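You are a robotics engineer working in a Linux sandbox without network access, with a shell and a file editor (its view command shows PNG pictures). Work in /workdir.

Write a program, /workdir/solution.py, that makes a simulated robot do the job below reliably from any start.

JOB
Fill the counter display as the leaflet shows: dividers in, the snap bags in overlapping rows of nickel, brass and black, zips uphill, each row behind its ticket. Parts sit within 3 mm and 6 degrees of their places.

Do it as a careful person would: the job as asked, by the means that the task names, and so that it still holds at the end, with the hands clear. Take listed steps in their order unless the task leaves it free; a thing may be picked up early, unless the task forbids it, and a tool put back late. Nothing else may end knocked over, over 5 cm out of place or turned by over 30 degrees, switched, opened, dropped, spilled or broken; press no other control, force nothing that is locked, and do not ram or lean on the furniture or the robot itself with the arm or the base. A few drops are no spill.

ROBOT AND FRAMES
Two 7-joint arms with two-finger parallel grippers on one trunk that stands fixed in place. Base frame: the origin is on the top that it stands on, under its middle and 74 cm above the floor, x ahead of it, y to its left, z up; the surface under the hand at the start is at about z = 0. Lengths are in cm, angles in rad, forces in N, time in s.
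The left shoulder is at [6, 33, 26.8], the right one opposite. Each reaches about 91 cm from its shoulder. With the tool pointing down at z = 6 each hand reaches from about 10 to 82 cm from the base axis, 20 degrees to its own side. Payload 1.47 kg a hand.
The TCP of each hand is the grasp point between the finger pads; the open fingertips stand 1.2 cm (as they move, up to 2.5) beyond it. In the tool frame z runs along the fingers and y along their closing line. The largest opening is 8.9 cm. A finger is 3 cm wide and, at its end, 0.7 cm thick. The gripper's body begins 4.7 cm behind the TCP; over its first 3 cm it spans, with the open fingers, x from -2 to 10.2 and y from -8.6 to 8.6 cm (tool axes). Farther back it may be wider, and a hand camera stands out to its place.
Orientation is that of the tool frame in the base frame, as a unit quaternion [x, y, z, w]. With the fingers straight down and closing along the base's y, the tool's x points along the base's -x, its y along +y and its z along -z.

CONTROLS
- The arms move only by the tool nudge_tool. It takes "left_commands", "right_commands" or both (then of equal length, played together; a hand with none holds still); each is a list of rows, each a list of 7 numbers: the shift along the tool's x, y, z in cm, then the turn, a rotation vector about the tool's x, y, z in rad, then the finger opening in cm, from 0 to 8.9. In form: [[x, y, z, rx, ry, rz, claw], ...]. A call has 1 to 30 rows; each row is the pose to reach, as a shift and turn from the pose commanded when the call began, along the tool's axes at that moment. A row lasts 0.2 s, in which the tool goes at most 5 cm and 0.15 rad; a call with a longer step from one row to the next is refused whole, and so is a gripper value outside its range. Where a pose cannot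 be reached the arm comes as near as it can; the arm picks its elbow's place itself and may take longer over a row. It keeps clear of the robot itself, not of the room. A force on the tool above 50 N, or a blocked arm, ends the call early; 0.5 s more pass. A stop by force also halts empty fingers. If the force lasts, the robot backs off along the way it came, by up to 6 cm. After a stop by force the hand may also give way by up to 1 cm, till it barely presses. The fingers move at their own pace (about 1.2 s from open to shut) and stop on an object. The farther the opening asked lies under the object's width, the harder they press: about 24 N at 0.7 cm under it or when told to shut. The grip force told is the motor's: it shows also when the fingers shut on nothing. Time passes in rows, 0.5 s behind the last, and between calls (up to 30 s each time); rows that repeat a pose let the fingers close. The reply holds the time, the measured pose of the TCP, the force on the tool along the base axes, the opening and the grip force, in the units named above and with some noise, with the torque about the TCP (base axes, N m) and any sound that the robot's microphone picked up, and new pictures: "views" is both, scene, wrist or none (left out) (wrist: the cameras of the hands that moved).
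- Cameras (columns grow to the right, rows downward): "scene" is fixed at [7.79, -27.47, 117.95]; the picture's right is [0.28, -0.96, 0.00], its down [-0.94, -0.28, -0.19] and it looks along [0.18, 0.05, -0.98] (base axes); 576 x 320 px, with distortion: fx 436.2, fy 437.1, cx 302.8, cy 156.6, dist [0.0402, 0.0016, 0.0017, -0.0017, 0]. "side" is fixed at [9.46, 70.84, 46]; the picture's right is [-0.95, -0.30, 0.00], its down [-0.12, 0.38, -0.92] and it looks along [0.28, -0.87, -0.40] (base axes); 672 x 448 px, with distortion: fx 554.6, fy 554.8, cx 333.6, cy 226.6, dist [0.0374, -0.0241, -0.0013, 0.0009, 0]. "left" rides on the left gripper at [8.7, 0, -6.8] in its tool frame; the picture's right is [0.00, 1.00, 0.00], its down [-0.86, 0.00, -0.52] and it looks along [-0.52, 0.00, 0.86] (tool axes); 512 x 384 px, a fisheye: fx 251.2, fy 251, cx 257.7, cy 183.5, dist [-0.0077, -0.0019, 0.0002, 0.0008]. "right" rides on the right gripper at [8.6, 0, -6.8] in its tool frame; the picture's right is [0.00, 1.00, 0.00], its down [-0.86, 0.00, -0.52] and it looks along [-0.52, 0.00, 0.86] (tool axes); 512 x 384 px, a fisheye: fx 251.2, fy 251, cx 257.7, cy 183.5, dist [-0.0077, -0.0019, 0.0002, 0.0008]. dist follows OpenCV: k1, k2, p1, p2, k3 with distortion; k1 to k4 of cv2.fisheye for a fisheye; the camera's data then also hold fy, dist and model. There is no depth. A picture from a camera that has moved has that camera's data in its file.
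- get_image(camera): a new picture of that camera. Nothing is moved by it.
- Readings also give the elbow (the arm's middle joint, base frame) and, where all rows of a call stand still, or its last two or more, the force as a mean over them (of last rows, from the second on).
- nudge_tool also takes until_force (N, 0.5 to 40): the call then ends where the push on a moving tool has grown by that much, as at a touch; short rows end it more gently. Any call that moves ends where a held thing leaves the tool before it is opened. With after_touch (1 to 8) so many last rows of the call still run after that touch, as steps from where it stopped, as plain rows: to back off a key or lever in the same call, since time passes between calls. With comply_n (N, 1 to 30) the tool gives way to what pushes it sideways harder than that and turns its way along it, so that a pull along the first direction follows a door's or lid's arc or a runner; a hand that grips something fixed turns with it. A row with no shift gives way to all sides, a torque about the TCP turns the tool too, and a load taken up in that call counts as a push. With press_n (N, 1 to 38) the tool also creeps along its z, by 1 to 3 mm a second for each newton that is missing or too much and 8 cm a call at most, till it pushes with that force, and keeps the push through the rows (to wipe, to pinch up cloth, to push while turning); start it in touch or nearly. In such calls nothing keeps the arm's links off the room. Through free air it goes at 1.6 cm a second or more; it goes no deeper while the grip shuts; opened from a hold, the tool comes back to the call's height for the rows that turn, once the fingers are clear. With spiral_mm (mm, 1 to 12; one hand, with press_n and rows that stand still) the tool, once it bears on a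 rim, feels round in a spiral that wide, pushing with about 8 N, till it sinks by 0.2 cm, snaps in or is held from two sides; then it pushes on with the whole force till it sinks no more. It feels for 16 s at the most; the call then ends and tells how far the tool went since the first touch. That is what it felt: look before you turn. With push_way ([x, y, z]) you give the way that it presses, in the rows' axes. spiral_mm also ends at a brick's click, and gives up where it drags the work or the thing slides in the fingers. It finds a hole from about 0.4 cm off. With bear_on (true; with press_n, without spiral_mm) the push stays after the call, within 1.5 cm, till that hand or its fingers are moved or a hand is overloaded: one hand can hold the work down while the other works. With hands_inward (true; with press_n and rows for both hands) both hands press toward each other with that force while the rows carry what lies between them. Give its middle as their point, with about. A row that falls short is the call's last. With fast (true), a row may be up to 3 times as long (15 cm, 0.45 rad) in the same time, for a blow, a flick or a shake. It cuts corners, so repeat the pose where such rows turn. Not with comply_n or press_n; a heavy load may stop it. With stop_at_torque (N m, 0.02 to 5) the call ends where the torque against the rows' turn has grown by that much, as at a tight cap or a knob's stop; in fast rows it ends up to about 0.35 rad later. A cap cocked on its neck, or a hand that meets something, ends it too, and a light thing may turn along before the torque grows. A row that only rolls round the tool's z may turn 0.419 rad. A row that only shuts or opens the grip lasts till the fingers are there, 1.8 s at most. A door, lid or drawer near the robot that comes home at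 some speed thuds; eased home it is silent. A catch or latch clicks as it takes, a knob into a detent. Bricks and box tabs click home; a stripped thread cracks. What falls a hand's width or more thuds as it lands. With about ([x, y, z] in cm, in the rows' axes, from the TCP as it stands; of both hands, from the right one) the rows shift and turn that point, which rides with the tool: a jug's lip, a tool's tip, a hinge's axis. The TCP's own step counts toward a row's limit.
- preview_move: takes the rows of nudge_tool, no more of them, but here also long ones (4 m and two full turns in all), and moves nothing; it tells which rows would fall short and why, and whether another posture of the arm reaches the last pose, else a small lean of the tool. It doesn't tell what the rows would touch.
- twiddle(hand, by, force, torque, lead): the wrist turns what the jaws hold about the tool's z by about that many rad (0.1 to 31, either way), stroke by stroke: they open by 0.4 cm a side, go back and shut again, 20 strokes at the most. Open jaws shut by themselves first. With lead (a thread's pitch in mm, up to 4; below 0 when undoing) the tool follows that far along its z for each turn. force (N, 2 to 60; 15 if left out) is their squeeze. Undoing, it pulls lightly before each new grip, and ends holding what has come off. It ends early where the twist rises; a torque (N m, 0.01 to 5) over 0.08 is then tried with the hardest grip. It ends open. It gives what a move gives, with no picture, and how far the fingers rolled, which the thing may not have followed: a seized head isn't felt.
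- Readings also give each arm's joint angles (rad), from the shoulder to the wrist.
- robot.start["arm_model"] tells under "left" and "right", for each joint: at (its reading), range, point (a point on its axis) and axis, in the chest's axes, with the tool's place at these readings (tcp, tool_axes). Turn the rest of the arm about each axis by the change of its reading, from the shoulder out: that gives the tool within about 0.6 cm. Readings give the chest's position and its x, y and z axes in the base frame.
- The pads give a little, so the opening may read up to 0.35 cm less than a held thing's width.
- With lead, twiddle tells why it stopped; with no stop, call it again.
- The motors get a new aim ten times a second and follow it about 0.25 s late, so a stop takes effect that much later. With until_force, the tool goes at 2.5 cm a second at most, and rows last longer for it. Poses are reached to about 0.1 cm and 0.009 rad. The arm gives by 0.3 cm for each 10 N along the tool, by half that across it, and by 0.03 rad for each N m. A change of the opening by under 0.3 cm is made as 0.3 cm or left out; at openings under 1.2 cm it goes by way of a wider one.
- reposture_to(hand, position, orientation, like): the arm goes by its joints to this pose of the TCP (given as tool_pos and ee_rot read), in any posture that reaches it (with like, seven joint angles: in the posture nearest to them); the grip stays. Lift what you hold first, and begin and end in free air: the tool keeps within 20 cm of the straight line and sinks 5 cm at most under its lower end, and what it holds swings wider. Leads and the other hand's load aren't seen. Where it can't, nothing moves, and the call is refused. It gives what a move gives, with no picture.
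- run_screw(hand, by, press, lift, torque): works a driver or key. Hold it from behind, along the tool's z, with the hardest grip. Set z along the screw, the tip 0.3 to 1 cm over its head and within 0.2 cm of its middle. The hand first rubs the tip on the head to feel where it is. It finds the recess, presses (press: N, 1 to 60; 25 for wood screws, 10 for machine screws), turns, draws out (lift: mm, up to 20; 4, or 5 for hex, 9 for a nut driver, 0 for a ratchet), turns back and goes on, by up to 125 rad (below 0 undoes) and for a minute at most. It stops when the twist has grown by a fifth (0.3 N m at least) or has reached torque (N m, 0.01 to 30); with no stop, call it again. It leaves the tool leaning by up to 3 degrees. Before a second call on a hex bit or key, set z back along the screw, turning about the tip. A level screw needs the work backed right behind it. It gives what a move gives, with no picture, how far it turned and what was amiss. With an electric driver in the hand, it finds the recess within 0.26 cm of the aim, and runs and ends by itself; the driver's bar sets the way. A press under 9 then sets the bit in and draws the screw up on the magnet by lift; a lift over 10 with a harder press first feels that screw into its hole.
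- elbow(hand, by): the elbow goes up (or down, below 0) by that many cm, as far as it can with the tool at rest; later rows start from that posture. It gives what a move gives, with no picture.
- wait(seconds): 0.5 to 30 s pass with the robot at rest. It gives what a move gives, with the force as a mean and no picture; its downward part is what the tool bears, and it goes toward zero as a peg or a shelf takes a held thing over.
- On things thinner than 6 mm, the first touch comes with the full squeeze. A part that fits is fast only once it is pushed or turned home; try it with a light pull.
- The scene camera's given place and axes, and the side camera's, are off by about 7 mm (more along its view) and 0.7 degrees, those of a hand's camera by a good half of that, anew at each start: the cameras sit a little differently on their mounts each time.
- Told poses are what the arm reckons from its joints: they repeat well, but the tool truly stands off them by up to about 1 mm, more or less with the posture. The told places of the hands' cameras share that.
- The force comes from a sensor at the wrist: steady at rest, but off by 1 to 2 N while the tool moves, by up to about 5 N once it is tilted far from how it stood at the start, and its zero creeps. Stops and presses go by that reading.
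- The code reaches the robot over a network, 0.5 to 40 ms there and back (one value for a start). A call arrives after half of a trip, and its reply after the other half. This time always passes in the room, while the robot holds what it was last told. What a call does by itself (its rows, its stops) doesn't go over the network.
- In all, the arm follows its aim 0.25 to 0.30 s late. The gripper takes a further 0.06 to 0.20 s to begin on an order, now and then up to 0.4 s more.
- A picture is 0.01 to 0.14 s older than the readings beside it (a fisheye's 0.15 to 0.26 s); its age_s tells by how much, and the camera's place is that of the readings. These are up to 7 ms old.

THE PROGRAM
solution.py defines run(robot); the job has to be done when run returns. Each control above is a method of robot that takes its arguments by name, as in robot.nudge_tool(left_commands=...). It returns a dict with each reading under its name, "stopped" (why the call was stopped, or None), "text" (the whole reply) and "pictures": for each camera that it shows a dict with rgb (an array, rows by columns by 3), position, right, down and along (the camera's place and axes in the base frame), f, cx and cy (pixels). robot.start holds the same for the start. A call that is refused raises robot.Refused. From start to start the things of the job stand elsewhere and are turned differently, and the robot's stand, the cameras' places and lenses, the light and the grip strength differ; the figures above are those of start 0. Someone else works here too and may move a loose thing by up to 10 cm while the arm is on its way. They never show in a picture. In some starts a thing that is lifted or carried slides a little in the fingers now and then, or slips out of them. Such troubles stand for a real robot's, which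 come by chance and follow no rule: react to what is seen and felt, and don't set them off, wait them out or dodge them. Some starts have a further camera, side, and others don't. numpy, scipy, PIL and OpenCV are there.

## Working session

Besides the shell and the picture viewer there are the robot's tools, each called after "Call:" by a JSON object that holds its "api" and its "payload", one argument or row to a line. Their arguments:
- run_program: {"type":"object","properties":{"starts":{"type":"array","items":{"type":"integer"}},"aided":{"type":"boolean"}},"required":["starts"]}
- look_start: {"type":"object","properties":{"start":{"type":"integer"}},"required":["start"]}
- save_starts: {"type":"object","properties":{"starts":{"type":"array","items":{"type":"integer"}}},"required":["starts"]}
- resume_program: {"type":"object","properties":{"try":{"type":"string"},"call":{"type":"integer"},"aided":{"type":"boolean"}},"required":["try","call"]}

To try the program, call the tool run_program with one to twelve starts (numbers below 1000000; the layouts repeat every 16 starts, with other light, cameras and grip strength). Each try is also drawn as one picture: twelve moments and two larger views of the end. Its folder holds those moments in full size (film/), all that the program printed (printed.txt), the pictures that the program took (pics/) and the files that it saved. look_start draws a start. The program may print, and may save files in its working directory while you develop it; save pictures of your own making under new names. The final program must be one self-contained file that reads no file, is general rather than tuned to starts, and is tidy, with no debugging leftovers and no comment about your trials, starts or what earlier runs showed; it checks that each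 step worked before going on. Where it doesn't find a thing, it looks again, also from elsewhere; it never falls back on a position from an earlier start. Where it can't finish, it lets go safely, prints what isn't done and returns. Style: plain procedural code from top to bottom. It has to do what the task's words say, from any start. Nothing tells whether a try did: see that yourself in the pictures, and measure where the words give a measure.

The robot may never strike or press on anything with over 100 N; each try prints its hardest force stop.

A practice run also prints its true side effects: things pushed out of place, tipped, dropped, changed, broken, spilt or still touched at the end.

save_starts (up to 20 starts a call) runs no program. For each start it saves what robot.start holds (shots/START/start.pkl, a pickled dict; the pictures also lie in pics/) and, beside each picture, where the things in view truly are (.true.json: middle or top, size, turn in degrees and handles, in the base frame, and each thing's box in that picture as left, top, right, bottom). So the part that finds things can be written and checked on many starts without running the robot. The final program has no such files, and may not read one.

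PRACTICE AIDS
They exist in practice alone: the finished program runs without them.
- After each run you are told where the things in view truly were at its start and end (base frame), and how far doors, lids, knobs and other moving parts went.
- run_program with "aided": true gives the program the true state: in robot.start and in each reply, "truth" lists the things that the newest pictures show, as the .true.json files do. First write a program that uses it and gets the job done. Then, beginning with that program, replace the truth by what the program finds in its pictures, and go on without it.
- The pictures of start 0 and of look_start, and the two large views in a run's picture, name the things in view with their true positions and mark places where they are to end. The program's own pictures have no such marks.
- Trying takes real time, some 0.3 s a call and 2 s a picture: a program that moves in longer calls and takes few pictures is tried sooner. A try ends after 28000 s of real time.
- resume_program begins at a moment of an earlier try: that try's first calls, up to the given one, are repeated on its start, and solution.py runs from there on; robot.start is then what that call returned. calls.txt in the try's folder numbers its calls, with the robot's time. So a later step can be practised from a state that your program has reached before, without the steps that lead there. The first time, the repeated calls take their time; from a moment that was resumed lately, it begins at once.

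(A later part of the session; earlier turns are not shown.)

```bash
cd /workdir; cat dev/p3_cam.py; sed -n 1,250p dev/p4_see.py
```

```text
# ---------------------------------------------------------------- cameras

def make_view(picture):
    axes = Rotation.from_matrix(np.stack([picture['right'], picture['down'], picture['along']], 1)).as_matrix()
    camera = np.array(picture['position'], float), axes
    return {'rgb': np.ascontiguousarray(picture['rgb']), 'told': camera, 'camera': camera, 'hand': None,
            'focal': np.array([picture['f'], picture.get('fy', picture['f'])]),
            'centre': np.array([picture['cx'], picture['cy']]), 'fisheye': picture.get('model') == 'fisheye',
            'dist': np.r_[picture.get('dist', []), np.zeros(5)]}


def remount(view, mount):
    """Apply a hand camera's mounting error (shift and turn in its own axes) to a view."""
    view['camera'] = chain(view['told'], (mount[:3], rotmat(mount[3:])))
    return view


def snap(st, hand):
    """A picture from a hand's camera, once the arm has come to rest."""
    settle(st, hand, st['robot'].wait(seconds=0.5), st['aim'][hand])
    view, tool = make_view(st['robot'].get_image(camera=hand)['pictures'][hand]), pose_now(st, hand)
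    view.update(hand=hand, gap=gap_now(st, hand), tool=tool, told=chain(tool, st['lens'][hand]))
    st['view'] = remount(view, st['mount'][hand])
    return view


def project(view, points):
    q = (points - view['camera'][0]) @ view['camera'][1]
    k = view['dist']
    if view['fisheye']:
        r = np.hypot(q[..., 0], q[..., 1]) + 1e-12
        angle = np.arctan2(r, q[..., 2])
        a2 = angle * angle
        xy = q[..., :2] * (angle * (1 + a2 * (k[0] + a2 * (k[1] + a2 * (k[2] + a2 * k[3])))) / r)[..., None]
    else:
        a, b = (np.clip(q[..., i] / np.maximum(q[..., 2], 1e-3), -1.2, 1.2) for i in (0, 1))
        r2 = a * a + b * b
        s = 1 + r2 * (k[0] + r2 * (k[1] + r2 * k[4]))
        xy = np.stack([a * s + 2 * k[2] * a * b + k[3] * (r2 + 2 * a * a),
                       b * s + k[2] * (r2 + 2 * b * b) + 2 * k[3] * a * b], -1)
    return view['centre'] + view['focal'] * xy


def sample(image, pixels, fill=0):
    pixels = np.asarray(pixels, np.float32)
    flat = pixels.reshape(-1, pixels.shape[-2], 2)
    out = cv2.remap(image, flat[..., 0], flat[..., 1], cv2.INTER_LINEAR, borderValue=fill)
    return out.reshape(pixels.shape[:-1] + image.shape[2:])


def open_pixels(view):
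    """1 where the picture shows the room, 0 outside the lens's circle and where the hand itself is."""
    if 'open' not in view:
        height, width = view['rgb'].shape[:2]
        mask = np.zeros((height, width), np.uint8)
        mask[2:-2, 2:-2] = 1
        if view['hand']:
            rows, cols = np.mgrid[:height, :width]
            mask[np.hypot(cols - width / 2, rows - height / 2) > 0.485 * width] = 0
            g, tip = view['gap'] / 2, fingertip(view['gap'])
            parts = [corners((-2, 0, 2.4), np.linspace(-6, 6, 7), (-4.4, -7))]
            for side in (-1, 1):
                parts.append(corners((-1.8, 1.9), (side * (g - 0.15), side * (g + 1.05)), (tip + 0.15, tip - 6)))
                parts.append(np.r_[corners((-1.8, 2.1), (side * (g - 0.6), side * (g + 1.8)), (tip - 3.7, tip - 7)),
                                   corners((-1.5, 1.8), (side * (g + 5),), (tip - 5.6, tip - 8))])
            for part in parts:
                outline = project(view, apply(view['tool'], part)).astype(np.float32)
                cv2.fillConvexPoly(mask, cv2.convexHull(outline).round().astype(np.int32), 0)
        view['open'] = mask.astype(np.float32)
    return view['open']


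def look_pose(st, hand, target, distance, heading, pitch):
    """The tool's pose that puts the target a little above the picture's middle, clear of the fingers."""
    rot = tool_down(heading, pitch)
    eye, axes = st['lens'][hand]
    return np.asarray(target, float) - rot @ (eye + distance * axes @ [0, -0.12, 1]), rot


def look(st, hand, target, distance, headings=None, pitch=-0.45):
    """Picture the target from the easiest of the headings. Returns the view, or None."""
    headings = np.arange(8) * np.pi / 4 if headings is None else headings
    gap, here = gap_now(st, hand), joints_now(st, hand)
    for lean in (pitch, pitch + 0.35, pitch + 0.7):
        options = []
        for heading in headings:
            pose = look_pose(st, hand, target, distance, heading, lean)
            pose[0][2] = max(pose[0][2], CARRY_FLOOR + 2.5 if st['surveyed'] else HIGH)
            found = postures(st, hand, [pose], gap)
            if found:
                options.append((min(o[0] + effort(o[1], here) for o in found), pose, found))
        for _, pose, found in sorted(options, key=lambda o: o[0])[:3]:
            if travel(st, hand, pose, found):
                return snap(st, hand)
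    return None


# ---------------------------------------------------------------- finding things in pictures

# Layers of a picture: four measures, then colour classes that run from 0 to 1.
LIGHT, HAZE, TINT, GLARE, BLUE, YELLOW, GREY, WOOD, WHITE, DARK, BARE = range(11)


def ramp(values, low, high):
    return np.clip((values - low) / (high - low), 0, 1)


def layers(view):
    """The picture's colours, judged against the wood (its warmest common tint) so that light and colour cast drop out."""
    if 'layers' not in view:
        rgb = cv2.GaussianBlur(view['rgb'].astype(np.float32), (0, 0), 0.6)
        tint = np.log((rgb[..., 2] + 6) / (rgb[..., 0] + 6))
        lit = (open_pixels(view) > 0) & (rgb.sum(2) > 120) & (rgb.max(2) < 250)
        counts, bins = np.histogram(tint[lit], 160, (-1.5, 0.1))
        counts = ndimage.gaussian_filter1d(counts.astype(float), 3)
        tint -= bins[np.argmax((counts >= ndimage.maximum_filter1d(counts, 21)) & (counts >= 0.18 * counts.max()))]
        table = rgb[lit & (np.abs(tint) < 0.06)]
        wood = np.median(table, axis=0) if len(table) > 200 else np.array([155.0, 124.0, 84.0])
        haze = rgb[..., 2] / wood[2] - rgb[..., 0] / wood[0]
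        grey = ramp(tint, 0.15, 0.35) * ramp(tint, 0.85, 0.7)
        yellow = ndimage.grey_closing(ramp(haze, -0.02, -0.12) * ramp(tint, -0.05, -0.25), 5)
        glare = cv2.GaussianBlur((view['rgb'][..., 0] / wood[0]) ** 2.2, (0, 0), 0.6)
        light = 0.7 * np.sqrt(rgb.sum(2) / wood.sum())
        blue, wooden = ramp(tint, 0.8, 0.95), ramp(np.abs(tint), 0.3, 0.17)
        dark = np.maximum(ndimage.grey_closing(ramp(light, 0.58, 0.3) * ramp(tint, -0.2, -0.06), 5) * (1 - blue),
                          grey * ramp(ndimage.grey_opening(light, 5), 0.7, 0.55))
        busy = ndimage.grey_closing(ndimage.gaussian_gradient_magnitude(np.log(light + 0.02), 1.0), 9)
        view['layers'] = np.array([light, 0.5 * haze, 0.4 * tint, 0.3 * glare, blue, yellow, grey, wooden,
                                   ramp(haze, 0.1, 0.5) * grey, dark, wooden * ramp(busy, 0.018, 0.01)], np.float32)
    return view['layers']


def values_at(view, layer, points):
    """A layer's values at points of the room; nan where the picture doesn't show them."""
    pixels = project(view, points)
    return np.where(sample(open_pixels(view), pixels) > 0.99, sample(layers(view)[layer], pixels), np.nan)


def pattern(*groups):
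    """A template from groups of (points, layer, weight of the whole group)."""
    return (np.vstack([g[0] for g in groups]), np.concatenate([[g[1]] * len(g[0]) for g in groups]),
            np.concatenate([[g[2] / len(g[0])] * len(g[0]) for g in groups]))


def outline(half_x, half_y, z, step):
    xs, ys = (np.linspace(-h, h, int(2 * h / step) + 2) for h in (half_x, half_y))
    return np.r_[corners(xs, (-half_y, half_y), (z,)), corners((-half_x, half_x), ys[1:-1], (z,))]


def search(views, template, frame, reach, cell, yaws, blockers=(), count=1, spacing=3.0):
    """The best places and turns of a template in a frame's plane, within reach of its origin, as (score, pose)."""
    points, kinds, weights = template
    pad = int(np.hypot(points[:, 0], points[:, 1]).max() / cell) + 2
    xs, ys = (cell * np.arange(-int(r / cell) - pad, int(r / cell) + pad + 1) for r in np.broadcast_to(reach, 2))
    coarse = apply(frame, np.stack(np.broadcast_arrays(xs[::4, None], ys[None, ::4], 2.0), -1))
    clear = [cv2.resize((~hidden(v['camera'][0], coarse, blockers)).astype(np.float32), (len(ys), len(xs)))
             for v in views]
    maps = {}
    for z in np.unique(points[:, 2]):
        grid = apply(frame, np.stack(np.broadcast_arrays(xs[:, None], ys[None, :], z), -1))
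        totals, shares = dict.fromkeys(kinds[points[:, 2] == z], 0.0), 0.003
        for view, free in zip(views, clear):
            pixels = project(view, grid).astype(np.float32)
            nearness = (30 / np.linalg.norm(grid - view['camera'][0], axis=-1)) ** 3
            share = (sample(open_pixels(view), pixels) * free * nearness).astype(np.float32)
            shares = shares + share
            for kind in totals:
                totals[kind] = totals[kind] + share * sample(layers(view)[kind], pixels)
        maps.update({(z, kind): total / shares for kind, total in totals.items()})
    rows, cols = len(xs) - 2 * pad, len(ys) - 2 * pad
    best, best_yaw = np.full((rows, cols), -9.0, np.float32), np.zeros((rows, cols))
    for yaw in yaws:
        score = np.zeros((rows, cols), np.float32)
        steps = (points @ turn(Z, yaw).T / cell).round().astype(int) + pad
        for (i, j, _), z, kind, weight in zip(steps, points[:, 2], kinds, weights):
            score += np.float32(weight) * maps[z, kind][i:i + rows, j:j + cols]
        best_yaw[score > best] = yaw
        best = np.maximum(best, score)
    found = []
    for _ in range(count):
        i, j = np.unravel_index(np.argmax(best), best.shape)
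        found.append((float(best[i, j]), chain(frame, flat_pose(xs[pad + i], ys[pad + j], best_yaw[i, j]))))
        best[np.hypot(np.arange(rows)[:, None] - i, np.arange(cols) - j) * cell < spacing] = -9
    return found


def match(views, template, shifts, rots):
    """How well a template of one layer fits the pictures at each of many poses above the table."""
    points, kinds, weights = template
    cloud = points @ rots.transpose(0, 2, 1) + shifts[:, None]
    values = np.array([values_at(view, kinds[0], cloud) for view in views])
    mean = np.nansum(values, 0) / np.maximum(np.isfinite(values).sum(0), 2)
    return mean @ weights + np.minimum(cloud[:, weights > 0, 2].min(1) + 0.1, 0)


def search_space(views, template, place, dice, blockers):
    """Poses, turned any way, at which a flat template fits several pictures near a place; the best first.

    Random poses at points of the template's colour climb uphill, while the poor and the crowded ones drop out."""
    spots = place * [1, 1, 0] + dice.normal(size=(400, 500, 3)) * [7, 7, 0] + dice.uniform(0, 6, (400, 500, 1)) * Z
    colour = np.nan_to_num([values_at(view, template[1][0], spots) for view in views], nan=0.4).mean(0)
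    colour *= np.min(distances(spots[:, :, None], blockers), 0) > 0
    shifts = dice.choice(spots[colour >= min(0.55, np.quantile(colour, 0.998))], 12000)
    yaw, roll, spin = dice.uniform(-np.pi, np.pi, (3, len(shifts)))
    rots = turn(Z, yaw) @ turn(X, roll) @ turn(Z, np.pi / 2 * (spin > 2))
    scores, arms = match(views, template, shifts, rots), np.abs(template[0]).max(0)[[1, 0, 0]]
    for keep, size in zip(np.geomspace(900, 100, 120).astype(int), np.geomspace(0.9, 0.07, 120)):
        merits = scores - apart(shifts.T, place) / 50
        order = np.argsort(-merits)[:4 * keep]
        crowd = np.tril(cdist(shifts[order], shifts[order]) < 1.5).sum(1)
        best = order[np.argsort(0.06 * np.log(crowd) - merits[order])[:keep]]
        shifts, rots, scores = shifts[best], rots[best], scores[best]
        steps = dice.normal(size=(keep, 6)) * size * (dice.random((keep, 6)) < 0.5)
        tries = shifts + steps[:, :3], rots @ Rotation.from_rotvec(steps[:, 3:] / arms).as_matrix()
        new = match(views, template, *tries)
        better = new > scores
        shifts[better], rots[better], scores[better] = tries[0][better], tries[1][better], new[better]
    found = []
    for i in np.argsort(apart(shifts.T, place) / 50 - scores):
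        if scores[i] > 0.3 and all(np.linalg.norm(shifts[i] - pose[0]) > 1.5 for pose in found):
            found.append((shifts[i], rots[i] @ turn(Y, np.pi * (rots[i][2, 2] < 0))))
    return found


def degrees(low, high, step):
    return np.radians(np.arange(low, high + step / 2, step))


def edge(a, b, across, layer, pieces, band=0.0, seen_from=(0, 0, 0)):
    """A straight edge that is brighter toward across or, with band, a dark (below 0: bright) stripe that half wide."""
    ends = np.linspace(a, b, pieces + 1)
    return np.array([[*ends[i], *ends[i + 1], *across, *seen_from, layer, band] for i in range(pieces)], float)


def measure(view, pose, edges, reach, blockers):
    """Where a picture shows the edges: their middles, the pixels found, the pixel normals and the contrasts."""
    middle, eye = (edges[:, :3] + edges[:, 3:6]) / 2, view['camera'][0]
    facing = (((apply(invert(pose), eye) - middle) * edges[:, 9:12]).sum(1) > 1.3) | ~edges[:, 9:12].any(1)
    points = apply(pose, np.linspace(edges[:, :3], edges[:, 3:6], 7, axis=1))
    line = project(view, points)
    seen = (sample(open_pixels(view), line) > 0.99) & ~hidden(eye, points, blockers)
    along = line[:, -1] - line[:, 0]
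    length = np.linalg.norm(along, axis=1)
    normal = along[:, ::-1] * [-1, 1] / (length[:, None] + 1e-9)
    scale = ((project(view, apply(pose, middle + 0.1 * edges[:, 6:9])) - line[:, 3]) * normal).sum(1) / 0.1
    use = facing & seen[:, 1:-1].all(1) & (length > 0.8) & (np.abs(scale) > 2.5)
    if not use.any():
        return np.zeros((0, 3)), np.zeros((0, 2)), np.zeros((0, 2)), np.zeros(0)
    line, normal = line[use], (normal * np.sign(scale)[:, None])[use]
    used, layer = np.unique(edges[use, 12].astype(int), return_inverse=True)
    band, index = edges[use, 13], np.arange(use.sum())
    half, steps = np.maximum(np.abs(scale[use] * band), 0.9), np.arange(-reach, reach + 0.01, 0.25)
    image = np.dstack(layers(view)[used])

    def rise_at(offset, sign):
        ends = []
        for side in (1, -1):
            spots = line[:, :, None] + (steps + offset[:, None] + side)[:, None, :, None] * normal[:, None, None]
            spots = spots.astype(np.float32).reshape(len(index), -1, 2)
            values = cv2.remap(image, spots[..., 0], spots[..., 1], cv2.INTER_CUBIC, borderMode=cv2.BORDER_REPLICATE)
            ends.append(values.reshape(len(index), 7, len(steps), -1).mean(1))
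        return sign[:, None] * (ends[0] - ends[1])[index, :, layer]

    stripe = (rise_at(half, np.sign(band)) + rise_at(-half, -np.sign(band))) / 2
    response = np.where(band[:, None] == 0, rise_at(0 * half, np.ones(len(index))), stripe)
    top = np.argmax(response, 1)
    k = np.clip(top, 1, len(steps) - 2)
    before, peak, after = (response[index, k + d] for d in (-1, 0, 1))
    offset = steps[k] + 0.25 * np.clip((before - after) / (2 * (before - 2 * peak + after) - 1e-9), -1, 1)
    return middle[use], line[:, 3] + offset[:, None] * normal, normal, np.where(top == k, peak, 0)


def fit(views, first, edges, reaches, slack, blockers=(), own=()):
    """Fit a thing's edges to pictures; slack is how far each of its six coordinates is likely to be off.

    Returns the pose, the share of the edges in sight that agree with it, and their number."""
    values, slack, pose = np.zeros(6), np.array(slack, float), first

    def misses(values):
        pose = chain(first, (values[:3], rotmat(values[3:])))
        return pose, np.concatenate([((project(view, apply(pose, middle)) - pixel) * normal).sum(1)
                                     for view, (middle, pixel, normal, _) in zip(views, found)])

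    def cost(values):
        miss = misses(values)[1][strong] / width
        return np.r_[np.sign(miss) * np.sqrt(np.log1p(miss ** 2)) * max(width / 0.3, 1), values / slack]

    for reach in reaches:
        found = [measure(view, pose, edges, reach, [*blockers, *(placed(pose, s) for s in own)]) for view in views]
        strong, width = np.concatenate([f[3] for f in found]) > 0.025, reach / 5
        if strong.sum() < 3:
            return pose, 0.0, 0
        values = least_squares(cost, values, x_scale=slack, max_nfev=10).x
        pose, miss = misses(values)
    agree = strong & (np.abs(miss) < 1)
    return pose, agree.mean(), int(agree.sum())


# ---------------------------------------------------------------- the display and the leaflets

def ramp_z(tier, y):
    return FLOOR_Z + (y - RAMP_Y[tier]) * np.tan(SLOPE)


def display_edges():
    rows = []
    for side in (-1, 1):
        x = side * SLOT_X
        for tier, (near, far, pieces) in enumerate([(-7, -3.9, 3), (-1.2, 1.9, 3), (4.6, 10.2, 5)]):
            rows.append(edge([x, near, ramp_z(tier, near)], [x, far, ramp_z(tier, far)], X, LIGHT, pieces, 0.205))
        rows.append(edge([side * 12.56, -9, 3.32], [side * 12.56, 8, 3.32], -side * X, HAZE, 10, 0, -side * X))
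    for x in LANE_X.values():
        for tier, y in enumerate(STRIP_Y):
            z = ramp_z(tier, y)
            rows.append(edge([x - 3.3, y, z], [x + 3.3, y, z], [0, -0.93, -0.37], LIGHT, 4))
        mouth = np.array([x, POCKET_Y, POCKET_Z])
        rows.append(edge(mouth - 2.6 * X, mouth + 2.6 * X, Y, LIGHT, 4, 0.24))
        rows.append(edge(mouth + [-3.2, -0.68, 0], mouth + [3.2, -0.68, 0], Y, HAZE, 4, 0, 5 * Y))
        for end in (-X, X):
            rows.append(edge(mouth + 3.11 * end - 0.12 * Y, mouth + 3.11 * end + 0.12 * Y, end, LIGHT, 1))
            rows.append(edge(mouth + 3.57 * end - 0.5 * Y, mouth + 3.57 * end + 0.5 * Y, -end, LIGHT, 1, 0, end / 3))
    rows.append(edge([-12, 11.38, 4.51], [12, 11.38, 4.51], -Y, HAZE, 12, 0, -Y))
    rows.append(edge([-12, -11.35, 0], [12, -11.35, 0], Z, HAZE, 12, 0, -Y))
    return np.vstack(rows)


def display_solids():
    boxes = [((-12.45, 12.45), (-11.3, 11.3), (0, 0.35)), ((-12.45, 12.45), (11.1, 11.3), (0, 4.45)),
             ((-12.45, 12.45), (-9.5, -9.3), (0, 2.6)), ((-12.45, -12.25), (-9.5, 11.3), (0, 3.25)),
             ((12.25, 12.45), (-9.5, 11.3), (0, 3.25))]
    ramps = [[[x, y, z] for x in (-12.2, 12.2) for y in RAMP_Y[k:k + 2] for z in (0, ramp_z(k, y) - 0.05)]
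             for k in range(3)]
    return [solid(corners(*box)) for box in boxes] + [solid(np.array(points)) for points in ramps]


DISPLAY_EDGES, DISPLAY_SOLIDS = display_edges(), display_solids()
DISPLAY_PATTERN = pattern((outline(11.7, 10.4, 3.0, 2.0), BLUE, 1), (outline(13.6, 12.4, 3.0, 2.0), BLUE, -1))
LEAFLET = solid(np.array([[x, y, z] for x in (-22.5, 22.5) for y, z in ((-10.7, 0), (4.5, 27.5), (10, 0))]))
LEAFLET_PATTERN = pattern(
    (corners(np.linspace(-20, 20, 15), (-8.8,), (0.5,)), WOOD, -0.4),
    (np.array([[x, -9.4 + 0.553 * z, z] for x in (-20, -10, 0, 10, 20) for z in (4, 9, 16, 24)]), WOOD, -0.6),
    (corners(np.linspace(-20, 20, 15), (-10.8,), (0.5,)), WOOD, 0.6),
    (np.array([[x, -9.4 + 0.553 * z, z] for x in (-22.2, 22.2) for z in (0.5, 4, 9)]), WOOD, 0.4))
FLAT = (1, 1, 0.1, 0.003, 0.003, 0.1)
FREE = (1, 1, 0.5, 0.02, 0.02, 0.1)
```

```bash
cd /workdir; sed -n 251,470p dev/p4_see.py
```

```text
def fit_display(st, view, guess, reaches, slack=FLAT, blockers=()):
    """The display's pose and how well it agrees with the picture."""
    contents = [placed(spot, part['solid']) for part, spot in st['done']]
    pose, share, count = fit([view], guess, DISPLAY_EDGES, reaches, slack, [*st['stand'], *blockers],
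                             DISPLAY_SOLIDS + contents)
    return pose, share if count >= 12 else 0.0


def spot_display(st, view, centre, blockers=()):
    """Search a picture for the display, as it last stood or turned any way. Returns its pose, or None."""
    found = search([view], DISPLAY_PATTERN, flat_pose(*centre[:2], 0), 16, 0.3, degrees(0, 178, 2), (), 3, 1.5)
    reach = np.clip(250 / np.linalg.norm(view['camera'][0] - centre), 6, 12)
    rounds = [[turned(rough, k * np.pi / 2) for k in range(4)] for score, rough in found if score > 0.3]
    for roughs in rounds + [[st['display']]] * bool(st['display']):
        fits = [fit_display(st, view, rough, (reach, reach, 4, 2), FREE, blockers) for rough in roughs]
        pose, share = max(fits, key=lambda f: f[1])
        if share > 0.7:
            return pose
    return None


def level(pose):
    return flat_pose(*pose[0][:2], yaw_of(pose[1]))


def calibrate(st, hand, sightings):
    """Work out a hand camera's mounting error from the display's poses in several pictures."""
    seen = [(view['told'], chain(invert(view['camera']), pose)) for view, pose in sightings]

    def misses(values):
        mount, display = (values[:3], rotmat(values[3:6])), invert(flat_pose(*values[6:]))
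        gaps = [chain(display, chain(chain(told, mount), local)) for told, local in seen]
        return np.concatenate([values[:3] / 0.3, values[3:6] / 0.006, values[9:] / 0.05]
                              + [np.r_[shift / 0.06, rotvec(rot) / 0.003] for shift, rot in gaps])

    last = sightings[-1][1]
    values = least_squares(misses, np.r_[np.zeros(6), last[0][:2], yaw_of(last[1]), 0], loss='soft_l1', f_scale=3).x
    st['mount'][hand], st['display'] = values[:6], flat_pose(*values[6:9])


# ---------------------------------------------------------------- the parts

COLOUR = {'nickel': GREY, 'brass': YELLOW, 'black': GREY}
PILE_INSIDE = np.r_[outline(1.9, 2.5, 1.0, 0.8), outline(0.9, 1.3, 1.0, 1.2)]
PILE_AROUND = outline(2.9, 3.5, 1.0, 0.8)
PILE_RIM = {colour: pattern(*[(outline(2.3 + d, 2.93 + d, 0.9, 0.3), colour, -0.5 * np.sign(d))
                              for d in (-0.3, -0.12, 0.12, 0.3)]) for colour in (GREY, YELLOW)}
FLAP_INSIDE = np.r_[corners(np.linspace(-2, 2, 11), (4.8,), (0.9,)), corners((-2.2, 2.2), np.r_[3.5:4.8:5j], (0.9,))]
FLAP_AROUND = np.r_[corners(np.linspace(-2, 2, 11), (5.6,), (0.9,)), corners((-2.95, 2.95), np.r_[3.5:4.8:5j], (0.9,))]
DIVIDER_TOP = np.r_[corners(np.r_[-9.6:-2.6:8j, 2.6:9.6:8j], (0,), (3.2,)), corners(np.r_[-1.2:1.2:4j], (0,), (5.0,))]
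DIVIDER_ENDS = np.vstack([edge([10 * end, -0.08, 3.2], [10 * end, 0.08, 3.2], -end * X, GLARE, 1) for end in (-1, 1)])
TICKET_RIM = (-3, -1.83), (3, -1.83), (3, 1.83), (-3, 1.83)
TICKET_WORD = corners(np.linspace(-2.3, 2.3, 30), np.linspace(0.65, 1.2, 4), (0,))
TICKET_MARGINS = corners((-2.5, -2.3, 2.3, 2.5), (-0.3, -0.1, 0.1), (0,))
TICKET_FACE = corners(np.linspace(-2.6, 2.6, 7), (0,), (2.4, 3.1, 3.8))
TICKET_AROUND = np.r_[corners(np.linspace(-2.6, 2.6, 5), (-1.2, 1.2), (3.1,)), corners((-3.7, 3.7), (0,), (2.4, 3.1, 3.8))]


def top_edges(stretches, band):
    """The top of an upright plate as a stripe seen from above, from its stretches as (from, to, height)."""
    return np.vstack([edge([a, 0, z], [b, 0, z], Y, LIGHT, round((b - a) / 1.1), band) for a, b, z in stretches])


def grip_on(heading, pitch, tip, reach=2.35):
    """The tool's pose in a part's frame, from the lowest point of the fingertips."""
    rot = tool_down(heading, pitch)
    return np.array(tip, float) + 1.5 * abs(np.sin(pitch)) * Z - reach * rot[:, 2], rot


def fallen_plate(rim, colour, layer, sign):
    """The looks of a plate's face, in a frame with y toward its top edge and z out of that face."""
    starts = np.c_[rim, np.zeros(len(rim))]
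    ways = np.roll(starts, -1, 0) - starts
    edges = np.vstack([edge(start + 0.05 * way, start + 0.95 * way, sign * np.cross(Z, way) / length, layer,
                            round(np.sqrt(6 * length)))
                       for start, way, length in zip(starts, ways, np.linalg.norm(ways, axis=1))])
    border, inward = (edges[:, :3] + edges[:, 3:6]) / 2, sign * edges[:, 6:9]
    return {'pattern': pattern(*[(border + d * inward, colour, 0.5 * np.sign(d)) for d in (-0.8, -0.22, 0.22, 0.8)]),
            'edges': edges, 'upright': ((starts[0, 1] - 0.35) * Y, turn(X, -np.pi / 2))}


def divider():
    top = np.vstack([top_edges([(-9.7, -2.6, 3.2), (-1.3, 1.3, 5.0), (2.6, 9.7, 3.2)], -0.15)]
                    + 5 * [edge([10 * end, -0.08, 3.2], [10 * end, 0.08, 3.2], -end * X, LIGHT, 1) for end in (-1, 1)])
    sides = [edge([3 * end, 0.15 * side, 3.2], [9.7 * end, 0.15 * side, 3.2], -side * Y, GLARE, 10)
             for end in (-1, 1) for side in (-1, 1)]
    beside = np.r_[DIVIDER_TOP + 0.9 * Y, DIVIDER_TOP - 0.9 * Y]
    within, beyond = (corners((-b, -a, a, b), (0,), (3.2,)) for a, b in ((9.4, 9.8), (10.3, 10.8)))
    rim = [(-10, -1.45), (10, -1.45), (10, 1.45), (2.3, 1.45), (1.6, 3.25), (-1.6, 3.25), (-2.3, 1.45), (-10, 1.45)]
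    pinches = [(abs(x) / 8, grip_on(heading, 0, (x, 0, -0.6), fingertip(2.8)))
               for x in (-8, -5.5, 5.5, 8) for heading in (0, np.pi)]
    return {'name': 'divider', 'kind': 'divider', 'finish': None,
            'fallen': {**fallen_plate(rim, WHITE, LIGHT, 1), 'span': 2.8, 'give': 0.25, 'pinches': pinches},
            'pattern': pattern((DIVIDER_TOP, WHITE, 0.8), (beside, WHITE, -1.2), (within, WHITE, 0.5), (beyond, WHITE, -0.5)),
            'yaws': degrees(0, 178, 2), 'look': (21, -0.45, (0.35, -0.35)),
            'edges': top, 'top edges': top, 'held edges': np.vstack(sides + 7 * [DIVIDER_ENDS]), 'seen from above': X + Y,
            'grips': [(4 * abs(pitch), grip_on(heading, pitch, (0.7 * np.cos(heading), 0, 2.95)))
                      for heading in (0, np.pi) for pitch in (0, -0.2, 0.2, -0.4)],
            'open': 2.0, 'shut': 0.0, 'widths': (0.245, 0.42), 'release': 1.4, 'camera floor': 6.2, 'lead': 0, 'aside': 0,
            'way in': ((-0.2, 5.3), (-0.2, 4.5), (-0.2, 2.9), (0.08, 2.9), (0.03, -0.15)), 'allowed': 0.7, 'top': 5.0,
            'tries': ((0, 0), (0.15, 0), (-0.15, 0), (0, 0.1), (0, -0.1), (0.3, 0), (-0.3, 0)),
            'points': corners(np.linspace(-10, 10, 7), (0,), (0.4, 3.2)),
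            'solid': solid(np.r_[corners((-10, 10), (-0.35, 0.35), (0.4, 3.3)),
                                 corners((-1.7, 1.7), (-0.35, 0.35), (5.1,))])}


def ticket(finish):
    """Each finish has a layer in which it stands out from the wood, as brighter (1) or darker (-1)."""
    colour, layer, sign = {'nickel': (GREY, TINT, 1), 'brass': (YELLOW, HAZE, -1), 'black': (DARK, LIGHT, -1)}[finish]
    rim = [edge([3.03 * end, 0, 1.8], [3.03 * end, 0, 3.9], -sign * end * X, layer, 3) for end in (-1, 1)]
    rim.append(edge([-2.8, 0, 4.13], [2.8, 0, 4.13], -sign * Z, layer, 5))
    held = []
    for end in (-X, X):
        held += [edge(3 * end + 0.7 * Z, 3 * end + 3.7 * Z, Y, layer, 3, -0.1 * sign, end),
                 edge(3 * end + [0, -0.05, 0.4], 3 * end + [0, 0.05, 0.4], -sign * end, layer, 1, 0, 4 * end),
                 edge(0.2 * end + 4 * Z, 2.8 * end + 4 * Z, Y, layer, 4, -0.1 * sign),
                 edge(3 * end + [0, -0.05, 4], 3 * end + [0, 0.05, 4], -sign * end, layer, 1, 0, -4 * end)]
    pinches = [(side + 1, grip_on(side * np.pi / 2, 0, (0, -1.1, -0.6), fingertip(6.0))) for side in (-1, 1)]
    return {'name': finish + ' ticket', 'kind': 'ticket', 'finish': finish,
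            'fallen': {**fallen_plate(TICKET_RIM, colour, layer, sign), 'span': 6.0, 'give': 0.18, 'pinches': pinches},
            'pattern': pattern((TICKET_FACE, colour, 1), (TICKET_AROUND, colour, -1.2)),
            'yaws': degrees(0, 175, 5), 'look': (20, 0.25, (1.25, 1.57, 1.9)),
            'edges': np.vstack(rim), 'held edges': np.vstack(held), 'seen from above': 0 * Y,
            'top edges': top_edges([(-2.7, 2.7, 4.0)], 0.1 if finish == 'black' else -0.1),
            'grips': [(3 * abs(pitch), grip_on(heading, pitch, (2.4 * np.cos(heading) * -pitch, 0, 2.1)))
                      for heading in (0, np.pi) for pitch in (0, -0.25, 0.25, -0.5, 0.5, -0.7)],
            'open': 2.0, 'shut': 0.0, 'widths': (0.12, 0.255), 'release': 1.3, 'camera floor': 5.6, 'lead': 0, 'aside': -1.6,
            'way in': ((-1.6, 4.0), (0, 1.8), (0, -0.1)), 'allowed': 0.55, 'top': 4.0, 'tries': ((0, 0), (0.2, 0), (-0.2, 0)),
            'points': corners((-3, 0, 3), (0,), (0.4, 4.0)),
            'solid': solid(corners((-3.3, 3.3), (-0.4, 0.4), (0.4, 4.1)))}


def bag(finish, tier=0):
    """Beside the dividers' tabs, the fingers must lean toward the bag's foot for the knuckles to stay clear."""
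    colour = COLOUR[finish]
    leans = (0.19, 0.36, 0.52) if tier else (0.19, 0.36, 0.52, 0.75, 0)
    pinches = [(abs(y) + 2 * abs(skew), grip_on(side * np.pi / 2 + skew, 0, (0, y, -0.7), fingertip(4.8)))
               for side in (1, -1) for y in (0, -1.3, 1.3) for skew in (0, -0.3, 0.3)]
    return {'name': finish + ' bag', 'kind': 'bag', 'finish': finish,
            'fallen': {'pattern': pattern((PILE_INSIDE - Z, colour, 1), (PILE_AROUND - Z, colour, -1)),
                       'span': 4.8, 'give': 0.33, 'pinches': pinches},
            'pattern': pattern((PILE_INSIDE, colour, 1), (PILE_AROUND, colour, -1)),
            'yaws': degrees(0, 170, 10), 'look': (18, -0.45, (0.8, 1.57, 2.35)),
            'grips': [(12 * (lean - 0.19) ** 2, grip_on(side * np.pi / 2, -side * lean, (0, 0, 0.25), 2.3))
                      for side in (1, -1) for lean in leans],
            'open': 6.8, 'shut': 4.15, 'widths': (4.35, 5.4), 'release': 5.4, 'camera floor': 6.2, 'lead': 1.0, 'aside': 0,
            'seen from above': X, 'points': corners((-2.6, 2.6), (-3.3, 1, 5.5), (0, 1.8)),
            'solid': solid(corners((-2.6, 2.6), (-3.3, 3.6), (-0.1, 1.8)))}


def shine(views, pose, inside, around, percentile):
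    """How bright a part is against what lies around it."""
    ratios = []
    for view in views:
        part, rest = (values_at(view, LIGHT, apply(pose, points)) for points in (inside, around))
        if np.isfinite(part).mean() > 0.6 and np.isfinite(rest).mean() > 0.3:
            ratios.append((np.nanpercentile(part, percentile) / np.nanmedian(rest)) ** 2)
    return np.median(ratios) if ratios else np.nan


def wrong_finish(part, views, pose):
    """Nickel and black share a tint; they differ in brightness."""
    if part['finish'] not in ('nickel', 'black'):
        return False
    if part['kind'] == 'bag':
        bright = shine(views, pose, PILE_INSIDE, outline(3.1, 3.7, 1.0, 0.8), 70) / 0.68
    else:
        bright = shine(views, pose, TICKET_FACE, TICKET_AROUND, 50) / 0.42
    return bright < 1 if part['finish'] == 'nickel' else bright > 1


def flap(view, pose):
    """How clearly the clear film of a zip flap stands out beyond the pile's +y end."""
    steps = values_at(view, HAZE, apply(pose, FLAP_INSIDE)) - values_at(view, HAZE, apply(pose, FLAP_AROUND))
    return np.nanmedian(steps) if np.isfinite(steps).sum() > 7 else np.nan


def lettering(views, pose):
    """How much ink a ticket has where its big word belongs, and how pale the ground of that word is."""
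    inks = []
    for view in views:
        word, margins = (values_at(view, LIGHT, apply(pose, points)) for points in (TICKET_WORD, TICKET_MARGINS))
        way = view['camera'][0] - pose[0]
        if np.isfinite(word.sum() + margins.sum()) and abs(way @ pose[1][:, 2]) > 0.3 * np.linalg.norm(way):
            inks.append((word.std() / word.mean(), np.median(margins) ** 2 / word.mean()))
    return np.mean(inks, 0) if inks else np.zeros(2)


def fit_plate(part, views, rough):
    """A fallen plate's exact pose near a rough one, as (how sure that is, pose). A slot may hide its foot."""
    edges, upright = part['fallen']['edges'], abs(rough[1][2, 1]) > 0.9
    if upright:
        rough = turned(rough, np.pi * (rough[1][2, 1] < 0))
        edges = edges[apply(rough, edges[:, :3] + edges[:, 3:6])[:, 2] - rough[0][2] > -2.0]
    pose, share, count = fit(views, rough, edges, (7, 4, 2) if upright else (4, 3, 2), (0.3, 0.5, 0.3, 0.15, 0.08, 0.08))
    if part['kind'] == 'ticket':
        (ink, pale), blank = lettering(views, pose), 0 if upright else lettering(views, turned(pose, np.pi))[0]
        if blank > ink:
            pose = turned(pose, np.pi)
            (ink, pale), blank = lettering(views, pose), ink
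        note('  plate? %.2f %d' % (share, count), pose[0], pose[1][:, 1], 'ink %.3f %.3f %.2f' % (ink, blank, pale)) if share > 0.4 else 0  #dbg
        share *= ramp(ink - blank, 0, 0.04) * ((pale < 0.33 + 0.22 * pose[1][2, 2]) == (part['finish'] == 'black'))
    else: note('  plate? %.2f %d' % (share, count), pose[0], pose[1][:, 1]) if share > 0.4 else 0  #dbg
    return share * (count >= 12), pose


def fit_pile(view, part, rough, reach, swing_degrees):
    """A pile's exact pose near a rough one, as (score, pose)."""
    yaws = degrees(-swing_degrees, swing_degrees, 1.0)
    return search([view], PILE_RIM[COLOUR[part['finish']]], rough, reach, 0.05, yaws)[0]
```

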